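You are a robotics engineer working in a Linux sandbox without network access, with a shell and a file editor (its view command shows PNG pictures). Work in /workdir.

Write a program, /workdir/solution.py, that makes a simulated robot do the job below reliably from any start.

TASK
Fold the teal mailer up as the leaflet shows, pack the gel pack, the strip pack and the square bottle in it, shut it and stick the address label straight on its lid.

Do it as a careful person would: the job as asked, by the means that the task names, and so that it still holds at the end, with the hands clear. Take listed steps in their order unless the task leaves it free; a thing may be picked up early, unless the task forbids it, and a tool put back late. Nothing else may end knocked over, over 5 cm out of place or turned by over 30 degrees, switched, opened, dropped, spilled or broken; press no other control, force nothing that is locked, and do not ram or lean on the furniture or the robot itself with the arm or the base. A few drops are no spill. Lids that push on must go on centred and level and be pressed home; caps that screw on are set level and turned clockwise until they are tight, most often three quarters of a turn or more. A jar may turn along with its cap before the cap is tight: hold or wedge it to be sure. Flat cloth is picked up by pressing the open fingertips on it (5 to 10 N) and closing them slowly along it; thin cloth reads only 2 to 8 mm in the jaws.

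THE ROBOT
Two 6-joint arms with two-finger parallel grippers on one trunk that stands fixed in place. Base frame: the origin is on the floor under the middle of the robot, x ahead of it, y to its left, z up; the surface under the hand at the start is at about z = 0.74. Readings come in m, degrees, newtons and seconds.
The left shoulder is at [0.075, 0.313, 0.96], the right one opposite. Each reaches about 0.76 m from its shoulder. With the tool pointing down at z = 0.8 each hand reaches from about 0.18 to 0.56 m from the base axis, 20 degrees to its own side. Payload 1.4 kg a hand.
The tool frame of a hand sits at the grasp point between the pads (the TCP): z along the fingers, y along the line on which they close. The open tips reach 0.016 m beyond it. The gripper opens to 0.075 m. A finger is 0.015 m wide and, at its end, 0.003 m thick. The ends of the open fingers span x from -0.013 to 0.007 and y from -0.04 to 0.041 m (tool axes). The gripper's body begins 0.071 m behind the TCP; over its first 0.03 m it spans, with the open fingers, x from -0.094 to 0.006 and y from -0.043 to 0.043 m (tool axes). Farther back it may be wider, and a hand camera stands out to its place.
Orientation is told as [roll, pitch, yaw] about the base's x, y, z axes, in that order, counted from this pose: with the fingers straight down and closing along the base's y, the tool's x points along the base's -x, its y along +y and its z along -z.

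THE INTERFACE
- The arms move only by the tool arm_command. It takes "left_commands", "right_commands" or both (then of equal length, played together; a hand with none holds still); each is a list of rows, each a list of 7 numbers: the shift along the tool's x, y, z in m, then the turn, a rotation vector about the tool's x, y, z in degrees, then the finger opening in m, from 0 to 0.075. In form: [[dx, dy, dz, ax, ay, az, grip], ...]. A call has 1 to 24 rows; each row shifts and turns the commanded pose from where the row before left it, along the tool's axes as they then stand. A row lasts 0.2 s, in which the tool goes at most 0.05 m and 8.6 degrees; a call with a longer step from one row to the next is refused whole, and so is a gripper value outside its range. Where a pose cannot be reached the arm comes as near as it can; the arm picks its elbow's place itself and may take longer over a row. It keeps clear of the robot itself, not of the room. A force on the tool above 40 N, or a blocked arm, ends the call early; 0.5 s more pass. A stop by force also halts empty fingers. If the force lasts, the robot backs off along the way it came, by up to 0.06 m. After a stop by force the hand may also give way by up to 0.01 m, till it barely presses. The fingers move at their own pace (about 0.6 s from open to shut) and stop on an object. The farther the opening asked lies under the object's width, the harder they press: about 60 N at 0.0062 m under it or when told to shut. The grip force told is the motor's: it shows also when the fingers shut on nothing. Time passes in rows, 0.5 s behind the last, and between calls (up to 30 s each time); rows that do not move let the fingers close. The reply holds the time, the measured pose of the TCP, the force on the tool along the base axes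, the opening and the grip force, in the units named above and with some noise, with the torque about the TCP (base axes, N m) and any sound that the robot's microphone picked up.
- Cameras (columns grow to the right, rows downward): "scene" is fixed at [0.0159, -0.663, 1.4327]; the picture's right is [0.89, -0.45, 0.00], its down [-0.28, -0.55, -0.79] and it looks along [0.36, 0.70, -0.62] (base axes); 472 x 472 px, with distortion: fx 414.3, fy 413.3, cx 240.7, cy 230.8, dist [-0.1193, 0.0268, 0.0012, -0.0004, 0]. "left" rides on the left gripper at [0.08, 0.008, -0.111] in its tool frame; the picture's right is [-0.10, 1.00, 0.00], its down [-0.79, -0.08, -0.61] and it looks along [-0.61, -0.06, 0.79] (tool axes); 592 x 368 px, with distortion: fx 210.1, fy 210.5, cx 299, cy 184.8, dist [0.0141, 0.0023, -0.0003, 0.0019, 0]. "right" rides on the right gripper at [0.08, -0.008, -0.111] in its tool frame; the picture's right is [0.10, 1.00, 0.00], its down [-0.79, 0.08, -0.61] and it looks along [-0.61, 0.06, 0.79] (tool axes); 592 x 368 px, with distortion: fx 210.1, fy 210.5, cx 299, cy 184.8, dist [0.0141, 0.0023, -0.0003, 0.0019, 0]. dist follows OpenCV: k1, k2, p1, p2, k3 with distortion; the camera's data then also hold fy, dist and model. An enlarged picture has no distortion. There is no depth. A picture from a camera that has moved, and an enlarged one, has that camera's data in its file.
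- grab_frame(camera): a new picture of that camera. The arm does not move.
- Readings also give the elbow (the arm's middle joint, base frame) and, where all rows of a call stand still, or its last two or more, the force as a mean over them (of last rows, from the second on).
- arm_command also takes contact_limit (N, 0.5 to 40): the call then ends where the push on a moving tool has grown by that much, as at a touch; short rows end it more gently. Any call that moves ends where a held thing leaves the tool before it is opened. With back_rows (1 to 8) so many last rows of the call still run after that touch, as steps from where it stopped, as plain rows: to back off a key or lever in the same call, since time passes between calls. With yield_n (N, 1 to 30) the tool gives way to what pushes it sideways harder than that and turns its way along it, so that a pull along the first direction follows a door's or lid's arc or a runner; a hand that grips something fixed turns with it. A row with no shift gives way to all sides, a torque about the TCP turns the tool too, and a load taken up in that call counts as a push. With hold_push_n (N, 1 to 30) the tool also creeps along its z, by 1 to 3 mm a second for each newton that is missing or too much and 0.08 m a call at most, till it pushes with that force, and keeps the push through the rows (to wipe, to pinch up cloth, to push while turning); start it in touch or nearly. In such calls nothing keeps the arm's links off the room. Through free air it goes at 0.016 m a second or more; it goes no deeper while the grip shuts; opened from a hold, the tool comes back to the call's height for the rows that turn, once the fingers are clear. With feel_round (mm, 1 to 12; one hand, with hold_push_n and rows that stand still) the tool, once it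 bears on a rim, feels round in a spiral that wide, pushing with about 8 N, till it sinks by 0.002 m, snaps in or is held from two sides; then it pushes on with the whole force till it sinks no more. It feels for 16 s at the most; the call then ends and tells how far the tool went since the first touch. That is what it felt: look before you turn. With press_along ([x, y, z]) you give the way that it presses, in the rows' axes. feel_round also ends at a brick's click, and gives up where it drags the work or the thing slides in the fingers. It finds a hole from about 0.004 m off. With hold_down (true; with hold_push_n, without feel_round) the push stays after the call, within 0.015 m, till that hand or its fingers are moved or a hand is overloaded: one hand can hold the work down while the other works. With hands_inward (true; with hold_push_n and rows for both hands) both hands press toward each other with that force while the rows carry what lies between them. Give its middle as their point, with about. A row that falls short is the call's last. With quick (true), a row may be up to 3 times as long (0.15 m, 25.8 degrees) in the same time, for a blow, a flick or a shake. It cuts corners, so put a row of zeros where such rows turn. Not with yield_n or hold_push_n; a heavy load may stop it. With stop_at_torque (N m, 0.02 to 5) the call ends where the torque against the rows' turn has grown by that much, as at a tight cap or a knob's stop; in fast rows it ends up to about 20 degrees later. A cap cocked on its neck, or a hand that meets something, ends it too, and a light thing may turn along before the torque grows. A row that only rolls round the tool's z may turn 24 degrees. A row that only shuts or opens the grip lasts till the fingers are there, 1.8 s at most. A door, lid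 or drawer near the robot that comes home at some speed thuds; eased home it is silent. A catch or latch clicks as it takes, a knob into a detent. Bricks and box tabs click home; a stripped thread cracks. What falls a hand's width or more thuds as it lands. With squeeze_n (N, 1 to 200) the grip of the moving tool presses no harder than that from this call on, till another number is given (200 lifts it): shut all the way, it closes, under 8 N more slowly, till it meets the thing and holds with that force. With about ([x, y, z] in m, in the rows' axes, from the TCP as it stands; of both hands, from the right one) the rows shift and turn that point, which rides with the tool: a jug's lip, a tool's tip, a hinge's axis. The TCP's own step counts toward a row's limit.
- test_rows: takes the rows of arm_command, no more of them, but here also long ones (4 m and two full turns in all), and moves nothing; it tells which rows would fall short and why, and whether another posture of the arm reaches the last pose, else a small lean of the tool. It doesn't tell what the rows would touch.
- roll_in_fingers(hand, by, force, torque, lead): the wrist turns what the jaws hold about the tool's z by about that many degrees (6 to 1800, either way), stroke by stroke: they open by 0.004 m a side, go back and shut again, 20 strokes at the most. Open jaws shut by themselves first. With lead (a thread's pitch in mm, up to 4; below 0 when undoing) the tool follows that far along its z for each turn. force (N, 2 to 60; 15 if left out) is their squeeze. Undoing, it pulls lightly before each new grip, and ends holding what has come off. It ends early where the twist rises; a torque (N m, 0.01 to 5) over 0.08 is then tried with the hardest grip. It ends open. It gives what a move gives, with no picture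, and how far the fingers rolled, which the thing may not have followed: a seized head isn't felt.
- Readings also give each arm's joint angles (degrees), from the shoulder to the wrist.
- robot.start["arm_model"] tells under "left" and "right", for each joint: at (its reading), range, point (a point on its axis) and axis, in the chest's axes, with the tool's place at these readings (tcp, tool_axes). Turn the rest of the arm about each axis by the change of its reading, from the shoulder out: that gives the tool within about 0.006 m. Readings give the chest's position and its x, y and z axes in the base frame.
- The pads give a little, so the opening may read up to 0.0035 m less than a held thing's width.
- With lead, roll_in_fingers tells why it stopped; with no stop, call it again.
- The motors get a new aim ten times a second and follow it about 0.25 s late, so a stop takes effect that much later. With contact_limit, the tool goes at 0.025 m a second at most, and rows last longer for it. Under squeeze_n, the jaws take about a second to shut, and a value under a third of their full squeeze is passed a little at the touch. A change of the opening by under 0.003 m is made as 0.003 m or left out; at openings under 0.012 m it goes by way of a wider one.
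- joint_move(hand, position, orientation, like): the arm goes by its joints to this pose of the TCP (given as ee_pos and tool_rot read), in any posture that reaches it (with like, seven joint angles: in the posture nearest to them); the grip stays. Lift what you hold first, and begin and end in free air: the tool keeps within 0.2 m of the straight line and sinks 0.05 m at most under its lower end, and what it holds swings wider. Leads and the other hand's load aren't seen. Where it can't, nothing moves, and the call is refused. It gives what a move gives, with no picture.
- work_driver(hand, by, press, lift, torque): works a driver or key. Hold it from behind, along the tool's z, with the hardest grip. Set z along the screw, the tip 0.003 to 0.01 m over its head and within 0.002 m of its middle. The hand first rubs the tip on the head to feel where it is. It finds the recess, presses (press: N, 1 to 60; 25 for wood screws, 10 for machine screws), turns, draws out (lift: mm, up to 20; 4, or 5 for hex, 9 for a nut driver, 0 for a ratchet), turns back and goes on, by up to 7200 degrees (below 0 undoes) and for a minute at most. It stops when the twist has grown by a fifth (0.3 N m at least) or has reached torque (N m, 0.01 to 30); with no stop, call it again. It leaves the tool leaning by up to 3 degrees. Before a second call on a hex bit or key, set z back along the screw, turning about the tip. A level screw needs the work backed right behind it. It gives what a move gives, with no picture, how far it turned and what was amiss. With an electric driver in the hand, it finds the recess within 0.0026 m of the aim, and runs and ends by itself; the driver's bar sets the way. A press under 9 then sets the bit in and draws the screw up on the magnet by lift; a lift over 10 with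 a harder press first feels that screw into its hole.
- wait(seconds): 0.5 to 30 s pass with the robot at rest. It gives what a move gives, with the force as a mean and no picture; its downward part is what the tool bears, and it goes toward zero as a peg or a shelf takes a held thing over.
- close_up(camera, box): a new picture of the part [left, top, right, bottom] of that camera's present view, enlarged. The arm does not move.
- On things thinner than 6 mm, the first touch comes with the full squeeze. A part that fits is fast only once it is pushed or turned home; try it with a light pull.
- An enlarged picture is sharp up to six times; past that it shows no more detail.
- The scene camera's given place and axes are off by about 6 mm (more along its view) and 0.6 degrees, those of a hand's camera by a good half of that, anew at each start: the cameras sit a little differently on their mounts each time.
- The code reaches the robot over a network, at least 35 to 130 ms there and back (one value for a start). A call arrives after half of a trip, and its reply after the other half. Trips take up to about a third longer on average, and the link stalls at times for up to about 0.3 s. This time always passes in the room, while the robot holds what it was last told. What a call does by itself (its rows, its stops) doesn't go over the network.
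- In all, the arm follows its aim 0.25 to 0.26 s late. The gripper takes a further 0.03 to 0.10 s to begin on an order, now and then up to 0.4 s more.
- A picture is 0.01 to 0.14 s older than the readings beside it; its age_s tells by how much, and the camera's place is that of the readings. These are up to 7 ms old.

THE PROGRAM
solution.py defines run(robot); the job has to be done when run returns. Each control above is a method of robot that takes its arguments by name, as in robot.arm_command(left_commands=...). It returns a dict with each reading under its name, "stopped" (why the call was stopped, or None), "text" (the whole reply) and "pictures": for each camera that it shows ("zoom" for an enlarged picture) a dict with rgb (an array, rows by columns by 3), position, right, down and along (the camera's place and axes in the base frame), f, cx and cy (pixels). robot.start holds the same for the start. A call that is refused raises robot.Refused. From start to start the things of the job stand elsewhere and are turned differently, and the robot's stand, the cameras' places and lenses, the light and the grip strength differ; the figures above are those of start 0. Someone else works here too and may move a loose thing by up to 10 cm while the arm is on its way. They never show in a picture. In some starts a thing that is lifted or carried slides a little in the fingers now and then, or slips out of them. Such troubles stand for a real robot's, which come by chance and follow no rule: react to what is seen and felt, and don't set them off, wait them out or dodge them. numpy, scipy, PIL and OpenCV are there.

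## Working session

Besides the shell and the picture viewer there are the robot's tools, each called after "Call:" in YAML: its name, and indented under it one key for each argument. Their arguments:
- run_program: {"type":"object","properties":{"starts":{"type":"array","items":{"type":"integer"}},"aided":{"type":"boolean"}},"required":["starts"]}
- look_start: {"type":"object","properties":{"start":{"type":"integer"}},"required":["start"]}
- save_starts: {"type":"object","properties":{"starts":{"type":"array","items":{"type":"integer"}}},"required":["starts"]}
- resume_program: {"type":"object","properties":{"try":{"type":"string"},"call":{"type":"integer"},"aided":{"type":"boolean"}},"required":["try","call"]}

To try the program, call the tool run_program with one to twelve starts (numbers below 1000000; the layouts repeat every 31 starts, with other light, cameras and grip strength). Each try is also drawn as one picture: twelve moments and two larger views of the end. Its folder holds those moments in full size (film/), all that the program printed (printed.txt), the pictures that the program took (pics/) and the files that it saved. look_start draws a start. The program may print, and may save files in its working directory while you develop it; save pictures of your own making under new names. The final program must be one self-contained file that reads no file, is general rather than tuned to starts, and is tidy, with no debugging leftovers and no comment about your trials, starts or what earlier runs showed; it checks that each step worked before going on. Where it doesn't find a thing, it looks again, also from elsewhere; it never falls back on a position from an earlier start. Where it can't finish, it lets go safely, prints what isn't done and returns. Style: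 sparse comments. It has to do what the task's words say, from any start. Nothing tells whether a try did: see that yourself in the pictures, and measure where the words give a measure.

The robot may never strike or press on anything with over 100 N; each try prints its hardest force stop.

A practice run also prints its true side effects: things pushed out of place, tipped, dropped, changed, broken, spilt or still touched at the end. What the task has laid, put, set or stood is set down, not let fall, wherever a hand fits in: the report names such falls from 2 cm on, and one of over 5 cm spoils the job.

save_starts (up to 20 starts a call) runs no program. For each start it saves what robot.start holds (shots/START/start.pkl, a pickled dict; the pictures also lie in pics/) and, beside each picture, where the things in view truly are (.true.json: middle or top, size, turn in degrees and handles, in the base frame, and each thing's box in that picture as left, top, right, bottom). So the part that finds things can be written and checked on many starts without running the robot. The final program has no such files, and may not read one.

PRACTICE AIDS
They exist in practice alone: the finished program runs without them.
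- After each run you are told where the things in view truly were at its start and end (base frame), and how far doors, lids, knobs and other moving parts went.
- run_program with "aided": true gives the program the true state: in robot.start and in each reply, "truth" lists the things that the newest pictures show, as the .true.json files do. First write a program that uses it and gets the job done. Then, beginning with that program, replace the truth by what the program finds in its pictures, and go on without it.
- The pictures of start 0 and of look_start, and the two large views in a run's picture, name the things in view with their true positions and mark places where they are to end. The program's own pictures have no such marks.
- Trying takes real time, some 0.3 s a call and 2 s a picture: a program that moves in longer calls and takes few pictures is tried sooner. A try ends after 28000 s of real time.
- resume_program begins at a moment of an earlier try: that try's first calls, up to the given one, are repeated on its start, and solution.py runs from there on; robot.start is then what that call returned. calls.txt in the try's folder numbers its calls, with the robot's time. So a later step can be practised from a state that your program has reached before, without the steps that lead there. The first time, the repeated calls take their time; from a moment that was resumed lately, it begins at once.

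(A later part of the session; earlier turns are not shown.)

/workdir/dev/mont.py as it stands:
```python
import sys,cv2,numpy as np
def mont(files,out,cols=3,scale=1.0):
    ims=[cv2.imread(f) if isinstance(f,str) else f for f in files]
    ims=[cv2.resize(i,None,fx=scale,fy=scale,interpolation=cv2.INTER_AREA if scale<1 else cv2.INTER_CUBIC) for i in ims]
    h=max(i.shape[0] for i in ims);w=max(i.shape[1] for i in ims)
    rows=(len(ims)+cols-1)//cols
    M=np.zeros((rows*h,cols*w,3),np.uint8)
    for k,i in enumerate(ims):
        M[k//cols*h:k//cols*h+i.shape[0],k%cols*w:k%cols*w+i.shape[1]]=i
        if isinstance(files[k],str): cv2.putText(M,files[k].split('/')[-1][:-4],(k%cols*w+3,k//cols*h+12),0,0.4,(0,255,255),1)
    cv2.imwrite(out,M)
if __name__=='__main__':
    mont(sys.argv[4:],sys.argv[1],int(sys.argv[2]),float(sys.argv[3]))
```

```bash
cd /workdir; grep -n "plan rolling" -A45 runs/097_start63/log.txt | cut -c1-260 | head -70; ls runs/097_start63/*.jpg | xargs -n1 basename | tr '\n' ' '
```

```text
75:[178] plan rolling [ 33. 415. 135. -82.] [ 21.  36. 102.  12.   5.  50.] 0.0 
76-[185] look 0.83 [0. 0.] err [-5.   1.2  0. ] 0.6 front=92(-7) feR=80(+5) feL=-24(-2) back=79(+0) lid=6(+0) beR=86(-1)
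77:[185] plan rolling [ 0. 30.] [48. 36. 94.  8.  7. 50.] 0.11 
78-[192] look 0.58 [0. 0.] err [-4.2  0.6 -0. ] -0.1 front=92(-5) feR=80(+4) feL=-24(-3) back=81(+4) lid=6(-5) beR=86(-1)
79-[195] look 0.59 [0. 0.] err [-4.7  0.5 -0. ] -0.1 front=92(-4) feR=80(+2) feL=-24(-3) back=82(+4) lid=6(-4) beR=86(-1)
80-[198] look 0.63 [0. 0.] err [-5.   0.2 -0. ] 0.0 front=92(-4) feR=80(+2) feL=-24(-2) back=84(+3) lid=4(-4) beR=86(-1)
81-[199] under [0.411, 0.131, 0.742] -82.0 t0 wL=1 iR=2 tR=2 lid=4 back=84 feR=80 | r at [217.3 -10.2   4. ] goal [211.5  -8.1   9.7] F [-2.2  0.5  0.2] w 0.0
82-[202] follow 40 -1.87 0.5 r at [145.9  -1.7  59.4] goal [147.8   0.   58.9] F [-0.8  1.  -1. ] w 41.4
83-[203] steer 50 0 [ 2.9 -1.5 -3.4] 0.33 [-0.   0.1 -0.5]
84-[204] steer 60 0 [ 1.4  1.  -1.8] 0.52 [ 0.   0.6 -1. ]
85-[205] steer 70 0 [-1.3  1.8  2.3] 0.22 [-0.1  0.3 -0.4]
86-[208] follow 100 -0.96 0.5 r at [87.9 -2.5 18.1] goal [87.5  0.  19. ] F [0.4 0.  0.1] w 35.1
87-[209] rolled [0.411, 0.131, 0.742] -82.0 t0 feR=80 wL=1 beR=86 tR=1 lid=4 front=92 iR=1 | r at [87.9 -2.5 18.1] goal [87.5  0.  19. ] F [0.4 0.  0.1] w 35.1
88-[212] tab narrow o0.0 t1.3 i1.3 x219.94 at [88.2  9.2 21.6] roll -0.4 F [-0.2  0.3  0.7] w13.9 tilt 0 0
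89-[215] tab roll13 o0.0 t1.3 i1.3 x219.94 at [101.7  -4.7   7.7] roll 11.0 F [ 0.4  0.5 -1.4] w13.9 tilt 0 0
90-[217] tab back o0.0 t1.3 i1.3 x219.94 at [95.2 -2.7  8.4] roll 0.6 F [-0.4 -0.   0.5] w13.9 tilt 0 0
91-[220] tab roll15 o0.0 t1.3 i1.3 x219.94 at [102.   -5.6   7.3] roll 12.0 F [ 0.7  0.5 -2.4] w13.9 tilt 0 0
92-[222] tab back o0.0 t1.3 i1.3 x219.94 at [96.6 -1.4  8.5] roll 0.6 F [-0.4 -0.6  1.1] w13.9 tilt 0 0
93-[226] tab roll17 o0.0 t1.3 i1.3 x219.94 at [103.9  -4.5   8.2] roll 13.9 F [ 0.6  0.2 -0.8] w13.9 tilt 0 0
94-[228] tab back o0.0 t1.3 i1.3 x219.94 at [95.2 -2.7  8.4] roll 0.7 F [-0.6  0.4  0.1] w13.9 tilt 0 0
95-[231] tab roll15 o0.0 t1.3 i1.3 x219.94 at [100.6  -5.7   7. ] roll 11.8 F [ 0.9  0.3 -5.2] w13.9 tilt 0 0
96-[233] tab back o0.0 t1.3 i1.3 x219.94 at [95.8 -1.1  8.4] roll 0.4 F [-0.3 -0.5  1.1] w13.9 tilt 0 0
97-[239] tab pressed o0.0 t1.2 i1.3 x219.94 at [94.6  0.6 82. ] roll -0.1 F [ 0.6 -0.9  2.3] w0.0 tilt 0 0
98-[243] steer 50 1 [ 1.   2.  -0.1] 0.3 [ 0.   0.3 -0.3]
99-[244] steer 60 0 [ 1.7 -0.9 -1.4] 0.0 [ 0.  -0.1  0. ]
100-[245] steer 70 0 [0.9 0.3 0.3] 0.0 [ 0.1 -0.2 -0.1]
101-[248] follow 100 2.17 1.5 r at [86.5  3.6 20.9] goal [87.5  0.  19. ] F [ 0.1 -0.5 -1.3] w 35.0
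102-[249] rolled [0.411, 0.13, 0.741] -82.0 t0 wL=1 feR=55 beR=86 tR=1 lid=2 front=93 back=86 | r at [86.5  3.6 20.9] goal [87.5  0.  19. ] F [ 0.1 -0.5 -1.3] w 35.0
103-[252] tab narrow o0.0 t1.2 i1.3 x219.94 at [86.5  7.9 21.2] roll -0.9 F [ 0.1 -0.1  1. ] w14.1 tilt 0 0
104-[255] tab roll13 o0.0 t1.2 i1.3 x219.94 at [102.5  -2.6   7.8] roll 11.0 F [ 0.3 -0.1 -1. ] w14.0 tilt 0 0
105-[257] tab back o0.0 t1.2 i1.3 x219.94 at [93.9  0.2 10.3] roll 0.4 F [-0.4 -0.1  0.2] w14.0 tilt 0 0
106-[260] tab roll15 o0.0 t1.2 i1.3 x219.94 at [102.   -3.5   7.7] roll 12.0 F [ 0.7 -0.3 -2.3] w14.0 tilt 0 0
107-[262] tab back o0.0 t1.2 i1.3 x219.94 at [94.  -0.3 10.2] roll 0.1 F [-0.1 -0.5  1. ] w14.0 tilt 0 0
108-[266] tab roll17 o0.0 t1.2 i1.3 x219.94 at [104.3  -2.6   8.6] roll 13.9 F [ 0.4  0.  -0.4] w14.0 tilt 0 0
109-[268] tab back o0.0 t1.2 i1.3 x219.94 at [93.1  0.1  9.6] roll 0.0 F [-0.1 -0.3  1. ] w14.0 tilt 0 0
110-[271] tab roll15 o-0.0 t1.2 i1.3 x219.94 at [100.4  -3.6   7.1] roll 11.9 F [ 0.8  0.  -5.5] w13.9 tilt 0 0
111-[273] tab back o-0.0 t1.2 i1.3 x219.94 at [93.9 -0.4  8.6] roll 0.3 F [-0.2 -0.4  0.9] w14.0 tilt 0 0
112-[279] tab pressed o-0.0 t1.2 i1.3 x219.94 at [89.4  0.5 79.6] roll 0.0 F [ 0.5 -1.1  2.9] w0.0 tilt 0 0
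113-[282] steer 50 0 [10.8  1.3 -3.6] 0.0 [-0.  -0.9  1.4]
114-[283] steer 60 0 [ 4.2 -0.5 -3.5] 0.0 [-0.  -0.5  0.6]
115-[284] steer 70 0 [ 2.5  0.7 -1.4] 0.0 [ 0.3 -0.2  0.2]
116-[287] follow 100 0.16 0.52 r at [86.2  0.4 18.7] goal [87.5  0.  19. ] F [ 0.6 -0.4  0.6] w 34.9
117-[288] rolled [0.411, 0.129, 0.741] -82.0 t0 wL=1 feR=54 beR=85 tR=1 lid=2 front=83 iR=1 | r at [86.2  0.4 18.7] goal [87.5  0.  19. ] F [ 0.6 -0.4  0.6] w 34.9
118-[291] tab narrow o-0.0 t1.2 i1.3 x219.94 at [87.7  8.8 21.9] roll -0.4 F [-0.2  0.6  0.6] w14.0 tilt 0 0
119-[294] tab roll13 o-0.0 t1.2 i1.3 x219.94 at [101.2  -3.    7.8] roll 10.7 F [ 0.5 -0.  -0.8] w13.9 tilt 0 0
120-[296] tab back o-0.0 t1.2 i1.3 x219.94 at [95.  -0.2  8.5] roll 0.7 F [-0.5 -0.4  0.6] w14.0 tilt 0 0
121-[299] tab roll15 o-0.0 t1.2 i1.3 x219.94 at [101.2  -3.9   7.9] roll 12.1 F [ 0.7  0.  -2.9] w13.9 tilt 0 0
122-[301] tab back o-0.0 t1.2 i1.3 x219.94 at [93.  -0.5 10. ] roll 0.1 F [-0.2  0.1  0.5] w14.0 tilt 0 0
s091_over.jpg s121_held.jpg s130_over.jpg s199_under.jpg s209_rolled.jpg s249_rolled.jpg s288_rolled.jpg 
```

```bash
cd /workdir; sed -n 1,140p src/f_fold.py; grep -h " under " runs/097_*/log.txt | sed 's/.*| //' ; cat dev/show.sh
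```

```text
# ---------------------------------------------------------------- folding

def family(name):
    """A panel and all that hangs on it."""
    return [name] + [n for child in CREASES if PANELS[child][0] == name for n in family(child)]


def side_parts(s):
    return family(('outer', s)) + [('front ear', s), ('back ear', s)]


class Pinch:
    """Where the fingertips hold a panel: this far along its crease and from it, slanting toward the crease's end."""

    def __init__(self, name, flip, along, radius, slant):
        _, at, out, _ = PANELS[name]
        side = abs(np.cross(out, Z))
        z = -out * cos(slant) - side * sin(slant)
        self.name, self.flip, self.along, self.radius, self.slant = name, flip, along, radius, slant
        double = name[0] == 'outer'
        self.local = pose(at + side * along + out * radius + double * 3.3 * Z, np.c_[np.cross(flip * Z, z), flip * Z, z])
        self.touch = side_parts(name[1]) if double else family(name)

    def aim(self, place, folds, grip=0, press=0, back=0):
        T = backed(place @ frames(folds)[self.name] @ self.local, back)
        return Aim(T, grip, -Z * press, {**folds, 'place': place}, () if grip else self.touch)

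    def seen(self, sight, T):
        """The pinch that a hand at T really has."""
        parent, at, out, _ = PANELS[self.name]
        side = abs(np.cross(out, Z))
        T = inv(sight.place @ frames(sight.folds)[parent]) @ T
        p = T[:3, 3] - at
        return Pinch(self.name, self.flip, p @ side, np.hypot(p @ out, p[2]), -np.degrees(np.arcsin(T[:3, 2] @ side)))


def tipped(place, angle):
    """The mailer tipped up about its front crease."""
    return place @ about(vec(0, -54, 0), X * angle)


class Folder(Mover):
    EAR_STANCES = {-1: (28, 0, 160, 0, 150), 1: (38, 0, 180, 0, 145)}
    # The inner fingertip's x and z, the hand's roll and opening, and the folds of the outer wall and the rest.
    ROLL = np.array([(234, 12, 38, 0, 0, 0), (205, 10, 42, 0, 8, 4), (196, 30, 42, 0, 16, 12), (164, 50, 36, 0, 35, 25),
                     (130, 70, 32, 42, 58, 25), (98, 81, 29, 68, 88, 20), (73, 78, 26, 66, 90, 60),
                     (52, 68, 20, 62, 90, 85), (54, 48, 12, 55, 90, 110), (62, 30, 4, 44, 90, 135),
                     (70, 19, 0, 35, 90, 150), (87, 38, 0, 16, 90, 178)], float)
    ROLL_AGAIN = np.vstack([ROLL[:4], [(130, 84, 38, 75, 50, 115), (95, 84, 38, 75, 60, 115), (66, 82, 38, 62, 80, 115),
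                                       (57, 76, 34, 53, 90, 115), (57, 50, 16, 46, 90, 120)], ROLL[9:]])
    grip, misfit = None, np.eye(4)

    def arm_at(self, s):
        return self.right if s > 0 else self.left

    def covering(self, shots):
        """The place, roughly, at which the mailer best covers the teal in the pictures."""
        place, folds = self.sight.place, self.sight.folds
        offset = climb(lambda d: sum(shot.overlap(place @ flat(*d * (6, 6, 3), 0), folds) for shot in shots), 3, (4, 2, 1))
        return place @ flat(*offset * (6, 6, 3), 0)

    def look(self, *arms, moved=0):
        """Fits the mailer to new pictures; searches for it where it doesn't lie as expected."""
        sight, best = self.sight, (-1,)
        if moved:
            sight.expect_place(sight.place, moved)
        before = sight.x.copy(), sight.P.copy()
        for _ in range(3):
            shots = [sight.zoom('scene', np.vstack(list(self.card({}).values())), 8 + moved / 2)]
            shots += [sight.shoot(arm.name) for arm in arms]
            share = sight.fit(shots, [r for r in (30, 24, 18) if r < 2 * moved] + [14, 10, 6, 4, 3])
            best = max(best, (share, sight.x.copy(), sight.P.copy()), key=lambda fit: fit[0])
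            place = self.covering(shots)
            change = inv(sight.place) @ place
            log('look', share, change[:2, 3], err(self))
            if np.linalg.norm([*change[:2, 3], 2 * bearing(change[:, 0])]) < (17.9 if share > 0.4 else 5):
                break
            sight.keep(*before)
            sight.expect_place(place, 12)
            moved = max(moved, 12)
        sight.keep(*best[1:])
        return best[0]

    def let_go(self, arm, width=36, back=45):
        self.go(arm, Aim(arm.goal, arm.grip), Aim(arm.goal, width), rest=2)
        self.go(arm, in_reach(arm, backed(arm.goal, back)))

    def follow(self, arm, aim_at, stops, effort, most):
        """Goes through the stops against a crease, each time with as much more effort as the last step lacked.

        The aims' pushes are those for each newton of effort along the way.
        """
        for stop in stops:
            aim = aim_at(stop)
            ahead = unit((aim.T - aim_at(stop - 1).T)[:3, 3])
            aim.push *= effort
            self.go(arm, aim, speed=90)
            lag = (arm.goal - arm.at)[:3, 3] @ ahead
            effort = float(np.clip(effort + 0.9 * arm.stiffness(ahead) * lag, 0.5, most))
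            if stop == stops[-1]: log('follow', stop, lag, effort, state(self, arm))
        return effort

    def steer(self, arm, aim_at, stops, effort, most, sure=True):
        """Goes through the stops against a crease, with as much push as it takes to get to each.

        The aims' pushes give the way in which the effort is expected.
        """
        aside = np.zeros(3)
        for stop in stops:
            for attempt in range(7):
                aim = aim_at(stop)
                ahead = unit(aim.push)
                aim.push = ahead * effort + aside
                self.go(arm, aim, speed=70)
                lag = (aim_at(stop).T - arm.at)[:3, 3]
                more, behind = 0.8 * arm.push_for(lag), lag @ ahead
                effort = float(np.clip(effort + more @ ahead + 0.3 * attempt * (behind > 3), 0, most))
                aside += more - ahead * (more @ ahead)
                aside *= min(1, most / 2 / (np.linalg.norm(aside) + 1e-9))
                if behind < 3.5 and np.linalg.norm(lag - behind * ahead) < 4:
                    break
            log('steer', stop, attempt, self.sight.place[:3, :3].T @ lag, effort, self.sight.place[:3, :3].T @ aside)
            if behind > 7 and sure:
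                raise Failure('a crease does not give')
            aside /= 2
        return effort

    def pry_pose(self, flip, x, pitch, roll, shift=0, rise=0):
        """Open fingers, one tip at the front wall's edge and one on the floor; a roll below 0 lifts the second."""
        R = turn(X * -roll) @ turn(Y * pitch) @ turn(Z * 90 * (1 - flip)) @ DOWN
        across = turn(X * -roll) @ Y * 37.5
        edge = vec(x, shift - 111.3, rise)
        return self.sight.place @ pose(edge + (across if roll < -2.3 else vec(0, 75, 3) - across), R)

    def pry_front(self, clear=245):
        """Catches the front wall's edge with one fingertip and levers it up about the other, which holds the floor down."""
        def prying(side, flip, half, x, pitch, roll):
            return [{self.arm_at(side): Aim(self.pry_pose(flip, half * x, pitch, *where), 75, -Z * press, touch=family('front'))}
                    for where, press in (((-8, -10, 35), 0), ((0,), 20), ((roll,), 20))]

r at [211.7 -11.3   5.9] goal [208.8 -10.5   9.8] F [-1.4  1.1  0.6] w 0.0
l at [-205.4   -6.1    7. ] goal [-204.2   -4.1   10.1] F [0.9 0.1 0.5] w 0.0
r at [217.3 -10.2   4. ] goal [211.5  -8.1   9.7] F [-2.2  0.5  0.2] w 0.0
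r at [209.6 -13.5   5.9] goal [205.5 -14.3   9.5] F [-1.5  0.9  0.3] w 0.0
l at [-207.3   -2.3    7.1] goal [-205.1   -0.3   10.3] F [1.1 0.4 0.6] w 0.0
r at [212.8 -17.5   6.2] goal [210.  -16.8   9.9] F [-1.3 -0.  -0. ] w 0.0
r at [205.5   0.2   6.9] goal [206.4   1.8  10. ] F [-0.2  0.5  0.8] w 0.0
l at [-205.2   -3.9    5. ] goal [-204.1   -3.3    9.6] F [0.5 0.4 1. ] w 0.0
r at [208.4 -13.7   6. ] goal [204.  -10.6   9.6] F [-1.6  0.6  0.8] w 0.0
l at [-205.6   -1.1    5.1] goal [-204.1    1.8   10.1] F [0.6 0.3 1.2] w 0.0
r at [210.1 -13.1   3. ] goal [206.8 -11.7   9.6] F [-1.   0.1  0.9] w 0.0
l at [-207.7   -1.8    5.6] goal [-204.6   -1.3   10.3] F [1.1 0.4 0.7] w 0.0
r at [216.4   3.9   5. ] goal [211.    5.2   9.8] F [-1.7  0.6  0.6] w 0.0
l at [-210.3    2.     3.9] goal [-206.8    2.2   10.2] F [1.1 0.4 0.6] w 0.0
r at [212.9 -14.3   3.8] goal [206.1 -13.5   9.9] F [-2.   0.7  0.8] w 0.0
l at [-209.1    0.9    6.6] goal [-206.9    2.6   10.1] F [1.  0.5 0.4] w 0.0
r at [205.2  -4.3   5.4] goal [206.7  -5.2   9.5] F [0.2 0.6 0.8] w 0.0
l at [-211.3   -4.     6.6] goal [-207.9   -1.9   10.3] F [1.5 0.6 0.1] w 0.0
r at [209.3 -14.2   4.2] goal [207.6 -11.9   9.8] F [-0.7  0.6  1.4] w 0.0
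l at [-205.8    1.     5.2] goal [-204.6    1.8    9.9] F [0.5 0.3 1.1] w 0.0
r at [209.6  -3.1   6.8] goal [206.4  -3.6   9.8] F [-2.1  0.5 -0.7] w 0.0
l at [-206.2   -3.4    5.5] goal [-204.    -1.4   10.1] F [1.  0.5 0.7] w 0.0
#!/bin/bash
# usage: show.sh [start] [cols] [scale] [glob]
cd /workdir; d=$(ls -d runs/*_start${1:-*} | sort | tail -1); echo $d; date +%T; sed -E 's/ (fe|be|o|t|i)[LR]=(79|8[0-9]|9[0-9]|10[01])//g; s/ +/ /g' $d/log.txt | cut -c1-${W:-260}
rm -f pics/m.png; ls $d/${4:-s*}.jpg >/dev/null 2>&1 && python3 dev/mont.py pics/m.png ${2:-5} ${3:-0.65} $d/${4:-s*}.jpg
```

```bash
cd /workdir; rm -f pics/m.png; python3 dev/mont.py pics/m.png 3 0.8 runs/097_start63/s199_under.jpg runs/097_start63/s209_rolled.jpg $(ls runs/097_start68/*under.jpg | head -1) $(ls runs/097_start62/*under.jpg) $(ls runs/097_start71/*under.jpg | head -1); grep -h "plan rolling" -A8 runs/097_start68/log.txt | cut -c1-220 | head -12
```

```text
[206] plan rolling [ 35. 463.  46. -80.] [ 21.  36. 152.  14.   5.  50.] 0.0 
[213] look 0.46 [0. 0.] err [ 1.4 11.2  0. ] -1.4 feR=80(-0) beR=85(+0) feL=-27(-2) front=92(-8) back=75(+14) lid=12(-12)
[213] plan rolling [-4. 33.] [ 32.  36. 125.   1.   5.  50.] 0.78 0r.casing:address label=1
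[220] look 0.53 [0. 0.] err [1.3 9.6 0. ] -1.5 feR=80(-1) beR=85(+0) feL=-27(-3) front=92(-8) back=77(+8) lid=11(-8)
[223] look 0.47 [0. 0.] err [ 2.  10.2  0. ] -1.6 feR=80(-0) beR=85(+0) feL=-27(-3) front=92(-8) back=78(+11) lid=10(-12)
[224] under [0.441, 0.04, 0.743] -80.0 t1 lid=10 oR=-2 back=78 oL=1 feR=80 | r at [212.8 -17.5   6.2] goal [210.  -16.8   9.9] F [-1.3 -0.  -0. ] w 0.0
[227] follow 40 -1.38 0.5 r at [145.8  -5.4  58.3] goal [147.8  -3.7  58.9] F [-0.4  0.5 -0.4] w 41.6
[228] steer 50 0 [ 2.1  0.8 -0.3] 0.1 [-0.  -0.   0.1]
[229] steer 60 0 [ 0.7 -2.  -3.3] 0.35 [ 0.   0.3 -0.8]
[230] steer 70 0 [-0.5  2.   1.3] 0.43 [-0.1  0.4 -0.4]
[233] follow 100 -2.18 0.5 r at [88.3 -6.3 17. ] goal [87.5 -3.7 19. ] F [ 0.2  0.3 -0.5] w 34.6
```

View /workdir/pics/m.png

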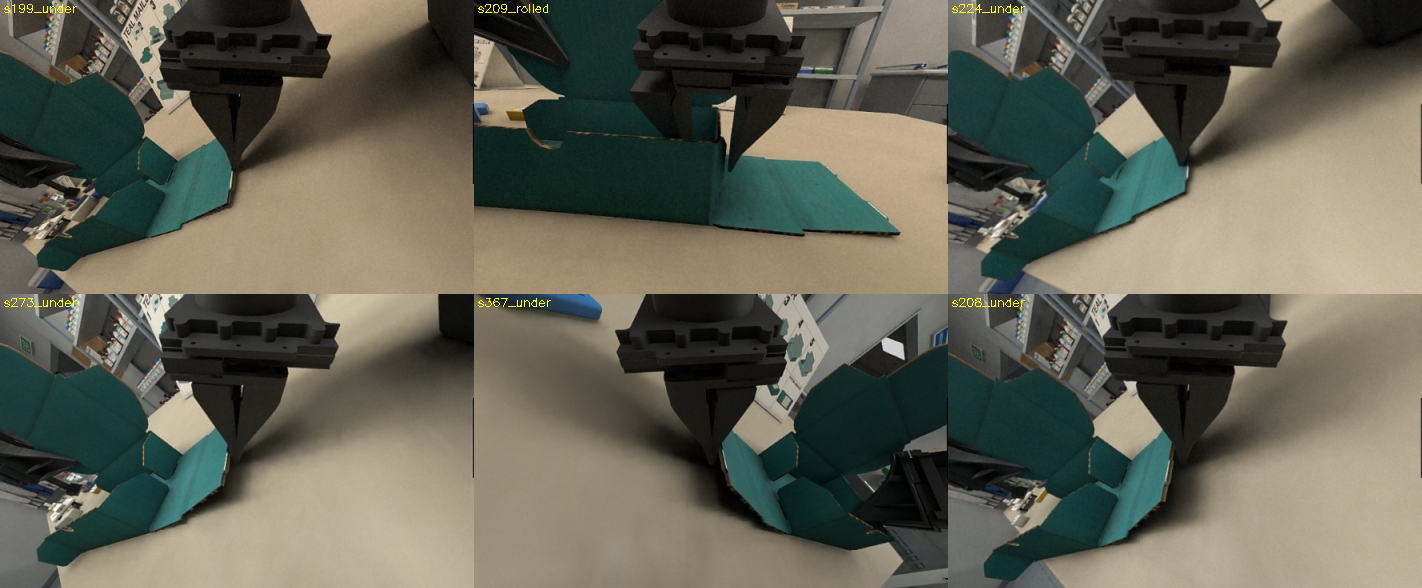

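```bash
cd /workdir; for s in 77 87; do echo == $s; sed -n '/\] lid /,$p' runs/097_start$s/log.txt | grep -v "plan viewing" | sed -E 's/ +/ /g' | cut -c1-230 | head -32; done; rm -f pics/m.png; python3 dev/mont.py pics/m.png 3 0.75 runs/097_start77/*{reached,peeled}.jpg runs/097_start87/*{reached,peeled}.jpg runs/097_start77/film/*11*; ls runs/097_start77/film
```

```text
== 77
[152] lid taken 22 0 2.2 2.4
[155] plan pinning [ 0. 40. -1. 1. 23. 88.] [ 25. 11. 117. 6. 5. 50.] 0.7 0r.casing:front=6 1r.casing:front=6
[159] follow 58 1.02 2.18 l at [-77.3 100.6 74.2] goal [-76. 101.7 77.8] F [ 0.5 -1.8 -0.3] w 2.1
[161] look 0.64 [6. 0.] err [12.8 3.2 -0. ] -0.3 front=86(-1) feR=-22(-7) feL=-28(-2) back=51(-0) lid=7(+1)
[161] pinch -69.85 33.0 -70.34
[164] follow 95 1.98 3.16 l at [-68.9 51.6 93.9] goal [-69.9 49.7 92.3] F [-3. -3.4 1.1] w 2.1
[165] ! arm_command stopped in row 3 (left hand): the arm was blocked; the commanded pose []
[166] follow 95 -1.47 2.93 l at [-69.2 55.3 93.7] goal [-67.8 56.6 96.4] F [-0.1 0.2 0.5] w 2.1
[167] held [0.44, -0.012, 0.742] -38.0 t0 back=83 front=86 oR=1 lid=7 feR=-22 | l at [-69.2 55.3 93.7] goal [-67.8 56.6 96.4] F [-0.1 0.2 0.5] w 2.1
[171] ! arm_command stopped in row 4 (left hand): the arm was blocked; the commanded pose []
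[174] ! arm_command ["left hand out of reach, approached as far as the arm can: row 2 (row 2: the arm would meet the robot's body; short by 0.003 m and 2.0 degrees)"]
[174] follow 140.0 -1.08 2.25 l at [-70.9 -21.3 70.1] goal [-69.9 -12.5 63.3] F [ 0.2 2.5 -1.6] w 2.1
[175] follow 140 -1.1 2.08 l at [-70.8 -21.3 70.1] goal [-69.9 -12.5 63.3] F [ 0.7 2.8 -1.5] w 2.1
[176] over [0.431, -0.02, 0.741] -42.0 t0 feL=-28 front=86 back=130 | l at [-70.8 -21.3 70.1] goal [-69.9 -12.5 63.3] F [ 0.7 2.8 -1.5] w 2.1
[178] ! arm_command stopped in row 11 (left hand): the arm was blocked; the commanded pose []
[180] look 0.83 [0. 0.] err [15.5 0.1 -0. ] -0.9 front=86(-1) feR=-22(-7) feL=-28(-2) back=86(+2)
[180] pinch -69.96 41.43 -72.03
[180] SAVED fold_back
[180] plan tucking [441. -15. -80.] [ 6. 14. 129. 13. 6. 50.] 0.0 
[185] look 0.79 [0. 0.] err [ 9. 8.3 -0. ] -0.3 front=86(-1) feR=-22(-7) feL=-28(-1) back=72(+0) lid=6(+0)
[188] look 0.75 [0. 0.] err [ 8.9 8.2 -0. ] -0.2 front=86(-0) feR=-22(-7) feL=-28(-1) back=76(-0) lid=4(+0)
[191] look 0.76 [0. 0.] err [ 8.9 7.9 -0. ] -0.2 front=86(-0) feR=-22(-7) feL=-28(-1) back=78(-0)
[191] plan sweeping [ 28. 0. 160. 0. 150.] [ 19. 32. 122. 30. 14. 50.] 0.0 
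[199] follow 150 0.77 1.06 r at [ 71.1 -33.7 20.4] goal [ 67.3 -31.4 22. ] F [-2.6 0.4 -2.3] w 0.0
[200] follow 150 -0.67 0.97 r at [ 69.5 -34.2 20.5] goal [ 67.3 -31.4 22. ] F [-2.1 0.1 -1. ] w 0.0
[203] ear 1 -1 83
[206] look 0.74 [0. 0.] err [ 9.6 8.4 -0. ] -0.4 front=80(+6) feR=83(+2) feL=-28(-1) back=78(-1)
[206] plan sweeping [ 37. -3. 177. 0. 146.] [ 14. 13. 232. 11. 6. 50.] 0.0 
[213] follow 150 -0.81 1.3 r at [68. 36.6 22.3] goal [67.3 35. 22. ] F [-1.4 1.6 -0.9] w 0.0
[214] follow 150 -0.39 1.22 r at [67.8 35.9 22.6] goal [67.3 35. 22. ] F [-1. 0.6 -0.6] w 0.0
[217] ear 1 1 87
[220] look 0.57 [0. 0.] err [10.3 8. -0. ] -0.8 front=80(+6) feR=83(+2) feL=-28(-1) back=87(+0) beR=87(-2)
== 87
[130] lid taken 20 0 2.2 2.5
[133] plan pinning [ 0. 59. -3. 14. 21. 89.] [ 27. 12. 130. 8. 5. 50.] 0.5 
[137] follow 58 3.03 2.54 l at [-77.4 102.7 73.8] goal [-76. 101.7 77.8] F [ 1.8 -2. -0.2] w 2.2
[139] look 0.79 [0. 0.] err [0.9 5. 0. ] 0.5 front=86(-1) feR=-23(-3) feL=-30(+1) back=47(-2) lid=10(+3)
[139] pinch -71.83 36.55 -68.6
[142] follow 95 0.82 3.47 l at [-71.9 50.6 96.2] goal [-71.8 49.7 95.8] F [-1.1 -3.6 0.1] w 2.2
[143] follow 95 -0.01 3.47 l at [-74.8 49.9 92.2] goal [-71.8 49.7 95.8] F [-0.5 -3.4 -9.6] w 2.2
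[144] held [0.426, -0.048, 0.741] -49.0 t0 oR=1 beR=1 beL=1 feR=-23 front=86 back=88 lid=2 wR=1 | l at [-74.8 49.9 92.2] goal [-71.8 49.7 95.8] F [-0.5 -3.4 -9.6] w 2.2
[150] follow 140.0 0.28 3.83 l at [-71.3 -16.2 67.6] goal [-71.8 -14.9 65.9] F [ 0. 0.4 -4.9] w 2.2
[151] follow 140 0.06 3.84 l at [-71.3 -16.5 67.6] goal [-71.8 -14.9 65.9] F [ 0.6 0.6 -5.2] w 2.2
[152] over [0.426, -0.051, 0.741] -51.0 t0 feL=-25 front=86 back=134 wR=1 | l at [-71.3 -16.5 67.6] goal [-71.8 -14.9 65.9] F [ 0.6 0.6 -5.2] w 2.2
[156] look 0.89 [0. 0.] err [1.4 4.4 0. ] 0.7 front=86(-1) feR=-23(-3) feL=-25(-4) back=92(-1)
[156] pinch -73.87 34.48 -67.95
[156] SAVED fold_back
[156] plan tucking [393. -10. -75.] [21. 14. 96. 14. 5. 50.] 0.0 
[161] look 0.78 [0. 0.] err [-0.5 5.3 0. ] 0.4 front=86(-1) feR=-23(-3) feL=-25(-3) back=79(+0)
[161] plan sweeping [ 28. 0. 160. 0. 150.] [21. 32. 90. 30. 14. 50.] 0.0 
[168] follow 150 1.35 0.85 r at [ 70.1 -32.3 19.4] goal [ 67.3 -31.7 22. ] F [-1.9 0.5 -1.4] w 0.0
[169] follow 150 -1.1 0.7 r at [ 68.1 -33.8 19.6] goal [ 67.3 -31.7 22. ] F [-1.1 -0.3 0.5] w 0.0
[172] ear 1 -1 81
[175] look 0.64 [0. 0.] err [-0.2 3.8 0. ] 0.0 front=81(+4) feR=81(+4) feL=-25(-3) back=78(-1)
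[175] plan sweeping [ 38. 0. 180. 0. 146.] [ 18. 12. 199. 11. 8. 50.] 0.01 
[182] follow 150 0.24 0.99 r at [68.6 35.8 20.4] goal [67.3 34.9 22. ] F [-1.8 2. -1.4] w 0.0
[183] follow 150 0.12 1.02 r at [68.4 35.8 20.4] goal [67.3 34.9 22. ] F [-1.6 1.8 -1.2] w 0.0
[186] ear 1 1 85
[189] look 0.53 [0. 0.] err [0.2 4.1 0. ] 0.6 front=81(+4) feR=81(+4) feL=-25(-3) back=87(-1) beR=85(-0)
[192] look 0.53 [0. 0.] err [-0.1 3.2 0. ] 0.7 front=81(+4) feR=81(+4) feL=-25(-3) back=88(-1) beR=85(-0)
[192] plan pushing [ 70. 0. 15. 130.] [16. 70. 90. 50. 17. 50.] 0.0 
[195] SAVED ears1
[195] plan rolling [ 35. 393. -10. -75.] [21. 36. 95. 18. 5. 50.] 0.0 
[198] look 0.84 [0. 0.] err [-1.2 4.8 0. ] -0.1 front=92(-7) feR=81(+4) feL=-25(-3) back=89(-1) beR=85(+3)
[198] plan rolling [-3. 29.] [23. 36. 95. 10. 2. 50.] 0.54 2r.finger:lid=3 3r.finger:wR=2
00_0s.png
01_35s.png
02_81s.png
03_105s.png
04_148s.png
05_211s.png
06_327s.png
07_459s.png
08_634s.png
09_746s.png
10_872s.png
11_999s.png
```

View /workdir/pics/m.png

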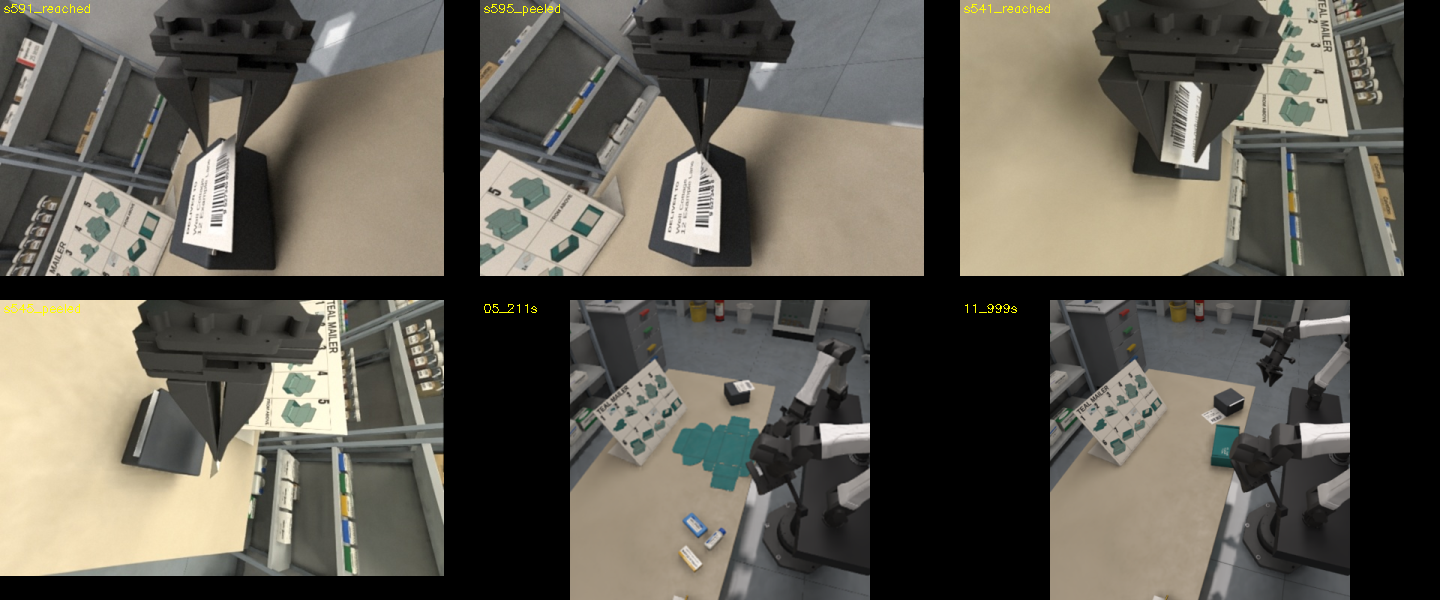

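```bash
cd /workdir; for s in 77 87; do echo == $s; sed -n '/SAVED make_sure_shut/,$p' runs/097_start$s/log.txt | grep -v "plan viewing\|^  File\|^    \|^Trace" | sed -E 's/ +/ /g' | cut -c1-250 | head -36; done; grep -h "done \[" runs/097_*/log.txt | sed -E 's/ +/ /g' | cut -c1-200
```

```text
== 77
[576] SAVED make_sure_shut
[578] find address label 0.98 at [ 519.5 -404.7 75. ] off [ 2.5 -13.7] 0.4
[578] plan labelling [ 1. 10. 32. 12.] [ 6. 45. 20. 16. 50. 50.] 0.0 
[583] box 0.81 [-0.6 -2.3 0.6] -0.42
[585] box 0.63 [ 0.8 -1.4 -1.1] -0.0
[585] nudged 15.67 err [ 9.3 11. -0. ] 0.5 front=90(+0) feR=90(+0) feL=90(+0) oR=90(+1) tR=89(+1) iR=90(-0) oL=90(+1) tL=85(+5) back=91(-1) beR=90(+0) iL=94(-4) beL=90(+0) lid=92(-2) wL=103(-13) flap=88(+2) wR=103(-13)
[588] find address label 0.98 at [ 519.5 -404.7 75. ] off [ 2.5 -13.7] -0.6
[588] plan labelling [ 1. 5. 32. 1.] [ 8. 50. 34. 50. 50. 50.] 0.0 
[588] plan labelling [ 1. 5. 32.] [ 7. 50. 30. 50. 50. 50.] 0.0 
[591] reached [0.417, -0.01, 0.741] -82.0 t0 tL=85 feL=90 oL=90 iL=94 wL=103 beL=90 tR=89 oR=90 beR=90 | r at [437.6 18.3 78.4] goal [439.1 18.1 78. ] F [-0.4 0.4 -1. ] w 27.5
[595] peeled [0.417, -0.01, 0.741] -82.0 t0 tL=85 feL=90 oL=90 iL=94 wL=103 beL=90 tR=89 oR=90 beR=90 | r at [431.9 31.3 124.5] goal [427. 44.2 205.3] F [ 2.4 -4.2 19.9] w 0.0
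[599] box 0.79 [ 0. -2. 0.2] -0.57
[601] box 0.63 [ 0.7 0.5 -1.1] 0.13
[601] label 0 0.12 [ 3.2 2.7 3.4 -0. 6.6 -5. 3.4 0. ]
[601] label -15 0.13 [ 2.3 -2.2 0.4 -1.1 5.9 0.6 -4.4 -0.9]
[601] label 15 0.13 [ 6.8 -4.1 4. 1.9 5.5 -5.5 1.1 0.2]
[601] label -30 0.14 [ 1.9 1.8 -0.9 -1.1 4.5 4.3 -0.7 -0.6]
[601] label 30 0.09 [ 2.8 -5.8 3.5 6.3 2.6 -1.2 -5.5 1.4]
[605] missed address label 0.14
[612] missed address label 0.41
[612] Traceback (most recent call last):
<run_path>.Failure: the address label is not to be seen

[618] real 1617.16 cpu 64.52
== 87
[526] SAVED make_sure_shut
[528] find address label 1.0 at [ 623. -501.8 75. ] off [10. 1.2] 1.0
[528] plan labelling [ -1. -21. 32. 4.] [ 5. 53. 26. 17. 44. 21.] 0.01 
[533] box 0.76 [-0.4 0.4 -0.6] -0.57
[535] box 0.67 [ 1.2 1.2 -1.8] -0.02
[535] nudged 7.63 err [-1.6 7.1 0. ] 1.1 front=90(+1) feR=90(+0) feL=90(+0) oR=90(+1) tR=87(+3) oL=90(+1) iR=92(-2) back=91(-1) tL=93(-3) beR=90(+0) wR=103(-13) lid=91(-1) beL=90(+0) iL=86(+4) wL=103(-13) flap=88(+2)
[538] find address label 1.0 at [ 624. -501.7 75. ] off [11. 1.3] 2.4
[538] plan labelling [ -1. -26. 32. 0.] [ 5. 48. 32. 12. 38. 50.] 0.02 
[538] plan labelling [ -1. -26. 32.] [ 5. 48. 32. 12. 38. 50.] 0.01 
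[541] reached [0.396, -0.008, 0.741] -84.0 t0 tL=93 feL=90 oL=90 iL=86 wL=103 beL=90 lid=91 front=90 flap=88 back=91 | r at [556.7 131.2 81.3] goal [555.1 130.7 78. ] F [ 0.1 -0.1 -0.5] w 28.4
[545] peeled [0.396, -0.008, 0.741] -84.0 t0 tL=93 feL=90 oL=90 iL=86 wL=103 beL=90 lid=91 front=90 flap=88 back=91 | r at [552.9 157.9 200.3] goal [552.5 159.4 205.3] F [-0.8 -0.8 0.9] w 0.0
[549] box 0.31 [ 0.8 -5.2 -0.1] -0.61
[553] box 0.26 [-0.7 5.6 -0.3] 4.28
[557] box 0.26 [-0.4 5.3 -0.2] 4.32
[559] Traceback (most recent call last):
<run_path>.Failure: the mailer does not look shut

[565] real 1370.58 cpu 50.29
[657] done [ 0.8 -1.2 0.3] -0.82 95 TRUE label [0.409, -0.027, 0.799] -79.0 t3 [0.797, 0.801] lid [0.406, -0.006, 0.797] None 91.5 box [0.405, -0.006, 0.741] -78.0
[637] done [ 2.9 -0.5 0.4] -0.93 95 TRUE label [0.406, -0.029, 0.799] -86.0 t3 [0.797, 0.801] lid [0.404, -0.005, 0.797] None 91.4 box [0.404, -0.006, 0.741] -85.0
[620] done [ 2. -1.2 0.1] -0.96 96 TRUE label [0.395, -0.029, 0.799] -83.0 t3 [0.797, 0.801] lid [0.393, -0.006, 0.797] None 91.4 box [0.393, -0.007, 0.741] -82.0
[616] done [ 0.3 -0.6 0.3] -1.21 95 TRUE label [0.413, -0.034, 0.799] -80.0 t3 [0.797, 0.801] lid [0.41, -0.013, 0.797] None 91.4 box [0.409, -0.013, 0.741] -79.0
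[673] done [2.8 0.6 0.4] -0.94 96 TRUE label [0.393, -0.032, 0.799] -91.0 t3 [0.797, 0.801] lid [0.392, -0.008, 0.797] None 91.3 box [0.392, -0.008, 0.741] -90.0
[664] done [-0.2 -2.3 0.6] -0.5 95 TRUE label [0.403, -0.026, 0.8] -87.0 t3 [0.797, 0.803] lid [0.405, -0.006, 0.797] None 91.4 box [0.404, -0.006, 0.741] -86.0
[629] done [ 0.7 -2.7 0.2] -0.33 95 TRUE label [0.402, -0.027, 0.799] -84.0 t3 [0.796, 0.802] lid [0.403, -0.006, 0.797] None 91.5 box [0.402, -0.006, 0.741] -84.0
[713] done [-0.5 2.8 0.3] -0.47 95 TRUE label [0.383, -0.035, 0.799] -97.0 t3 [0.797, 0.801] lid [0.383, -0.015, 0.797] None 91.3 box [0.382, -0.015, 0.741] -97.0
```

```bash
cd /workdir; grep -h " peeled \| reached " runs/09[47]_*/log.txt | sed 's/.*| //' | paste - - | cut -c1-200; grep -h "plan labelling" runs/097_*/log.txt | cut -c1-100 | awk 'NF<16'; sed -n '590,597p' runs/097_start77/calls.txt | cut -c1-250; rm -f pics/m.png; python3 - <<'P'
import cv2,glob,numpy as np
fs=['runs/097_start77/s591_reached.jpg','runs/097_start77/s595_peeled.jpg']+sorted(glob.glob('runs/097_start7[24]/*reached.jpg'))
ims=[cv2.resize(cv2.imread(f)[110:368,190:400],None,fx=2,fy=2,interpolation=cv2.INTER_CUBIC) for f in fs]
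ims=[(255*(i/255)**0.6).astype('u1') for i in ims]
cv2.imwrite('pics/m.png',np.hstack(ims))
P
```

```text
r at [464.1   5.   74.5] goal [466.5   5.4  78. ] F [0.2 0.2 0.5] w 28.1	r at [397.1 211.7  78.5] goal [397.7 212.8  78. ] F [ 0.   4.6 -2.5] w 27.7
r at [406.6 -22.6  77. ] goal [409.  -21.1  78. ] F [-0.2  1.7  0. ] w 27.9	r at [513.2 255.1  78.8] goal [512.7 254.3  78. ] F [ 0.5  3.  -2. ] w 27.8
r at [484.9  42.5  75.6] goal [486.8  42.9  78. ] F [0.2 1.  0.2] w 27.6	r at [ 391.9 -104.2   77.6] goal [ 392.4 -104.8   78. ] F [-0.1  1.5 -1.3] w 28.5
r at [391.3 -76.3 204.3] goal [391.5 -76.1 205.3] F [ 0.2 -1.4  1.3] w 0.0	r at [449.2  78.2  79.1] goal [449.9  77.2  78. ] F [ 1.9  3.9 -2.7] w 28.3
r at [456.2 104.7 203.6] goal [456.4 105.2 205.3] F [-0.3 -0.4  1.1] w 0.1	r at [278.1 176.7  79.7] goal [278.8 177.3  78. ] F [ 1.3  5.7 -3.6] w 27.7
r at [285.1 203.3 200.7] goal [284.3 205.5 205.3] F [-0.5 -1.9  2. ] w 0.0	r at [419.8 -12.8  77.9] goal [420.1 -12.9  78. ] F [ 0.   1.9 -1.1] w 27.8
r at [417.9  14.5 203.2] goal [417.9  15.7 205.3] F [ 0.2 -0.6  1.6] w 0.0	r at [433.6  39.1  77.6] goal [431.3  38.9  78. ] F [-0.1  0.2 -0.4] w 28.3
r at [443.9  63.9 205.9] goal [445.5  63.9 205.3] F [0.4 0.5 0.3] w 0.0	r at [433.7 204.7  79.1] goal [433.8 205.4  78. ] F [ 0.5  4.7 -2.5] w 27.9
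r at [429.1 232.6 202.7] goal [428.7 233.7 205.3] F [-0.  -0.9  1.1] w 0.0	r at [437.6  18.3  78.4] goal [439.1  18.1  78. ] F [-0.4  0.4 -1. ] w 27.5
r at [431.9  31.3 124.5] goal [427.   44.2 205.3] F [ 2.4 -4.2 19.9] w 0.0	r at [556.7 131.2  81.3] goal [555.1 130.7  78. ] F [ 0.1 -0.1 -0.5] w 28.4
r at [552.9 157.9 200.3] goal [552.5 159.4 205.3] F [-0.8 -0.8  0.9] w 0.0	r at [364.5 100.6  79.5] goal [364.8  99.9  78. ] F [ 1.   5.3 -3.7] w 28.2
r at [364.2 127.6 202.7] goal [363.7 128.6 205.3] F [-0.3 -1.2  1.6] w 0.0	r at [259.8 165.1  78.7] goal [259.4 165.7  78. ] F [ 0.7  1.8 -0.8] w 28.2
r at [273.9 190.  201.6] goal [273.5 190.8 205.3] F [-0.8 -1.   1.8] w 0.0	
[607] plan labelling [ 1.  5. 32.] [ 7. 50. 29. 50. 50. 50.] 0.0 
[570] plan labelling [-1. -3. 32.  7.] [27. 61. 20. 50. 33. 50.] 0.0 
[580] plan labelling [-1.  5. 32.  1.] [24. 60. 26. 50. 50. 50.] 0.0 
[580] plan labelling [-1.  5. 32.] [25. 60. 24. 50. 50. 50.] 0.0 
[553] plan labelling [-1.  2. 32.  6.] [28. 60. 20. 50. 20. 50.] 0.0 
[563] plan labelling [-1.  5. 32.  1.] [21. 60. 26. 50. 28. 50.] 0.0 
[563] plan labelling [-1.  5. 32.] [21. 60. 25. 50. 28. 50.] 0.0 
[541] plan labelling [-1. -8. 32.  3.] [ 6. 62. 20. 50. 50. 50.] 0.0 
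[561] plan labelling [ 1.  5. 32.] [ 9. 50. 29. 50. 50. 50.] 0.0 
[623] plan labelling [-1.  5. 32.  1.] [11. 60. 23. 50. 50. 50.] 0.0 
[623] plan labelling [-1.  5. 32.  1.] [11. 60. 23. 50. 50. 50.] 0.0 
[623] plan labelling [-1.  5. 32.] [11. 60. 21. 50. 50. 50.] 0.0 
[596] plan labelling [-1. -3. 32.  6.] [10. 61. 20. 50.  5. 50.] 0.0 
[606] plan labelling [-1.  5. 32.  1.] [ 6. 60. 24. 50. 20. 50.] 0.0 
[606] plan labelling [-1.  5. 32.] [ 6. 60. 22. 50. 20. 50.] 0.0 
[588] plan labelling [ 1.  5. 32.] [ 7. 50. 30. 50. 50. 50.] 0.0 
[538] plan labelling [ -1. -26.  32.] [ 5. 48. 32. 12. 38. 50.] 0.01 
[557] plan labelling [-1.  3. 32.  4.] [17. 60. 20. 50. 50. 50.] 0.0 
[567] plan labelling [-1.  5. 32.  1.] [16. 60. 27. 50. 50. 50.] 0.0 
[567] plan labelling [-1.  5. 32.] [16. 60. 26. 50. 50. 50.] 0.0 
[658] plan labelling [-1.  5. 32.  1.] [32. 60. 17. 37. 31. 50.] 0.02 
[658] plan labelling [-1.  5. 32.  1.] [32. 60. 17. 37. 31. 50.] 0.02 
[658] plan labelling [-1. -2. 32.] [28. 61. 20. 37. 50. 50.] 0.0 
590 943.9 s arm_command
591 944.0 s grab_frame
592 945.5 s arm_command
593 951.0 s arm_command
594 952.4 s arm_command
595 952.5 s grab_frame
596 958.1 s arm_command
597 960.6 s arm_command
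```

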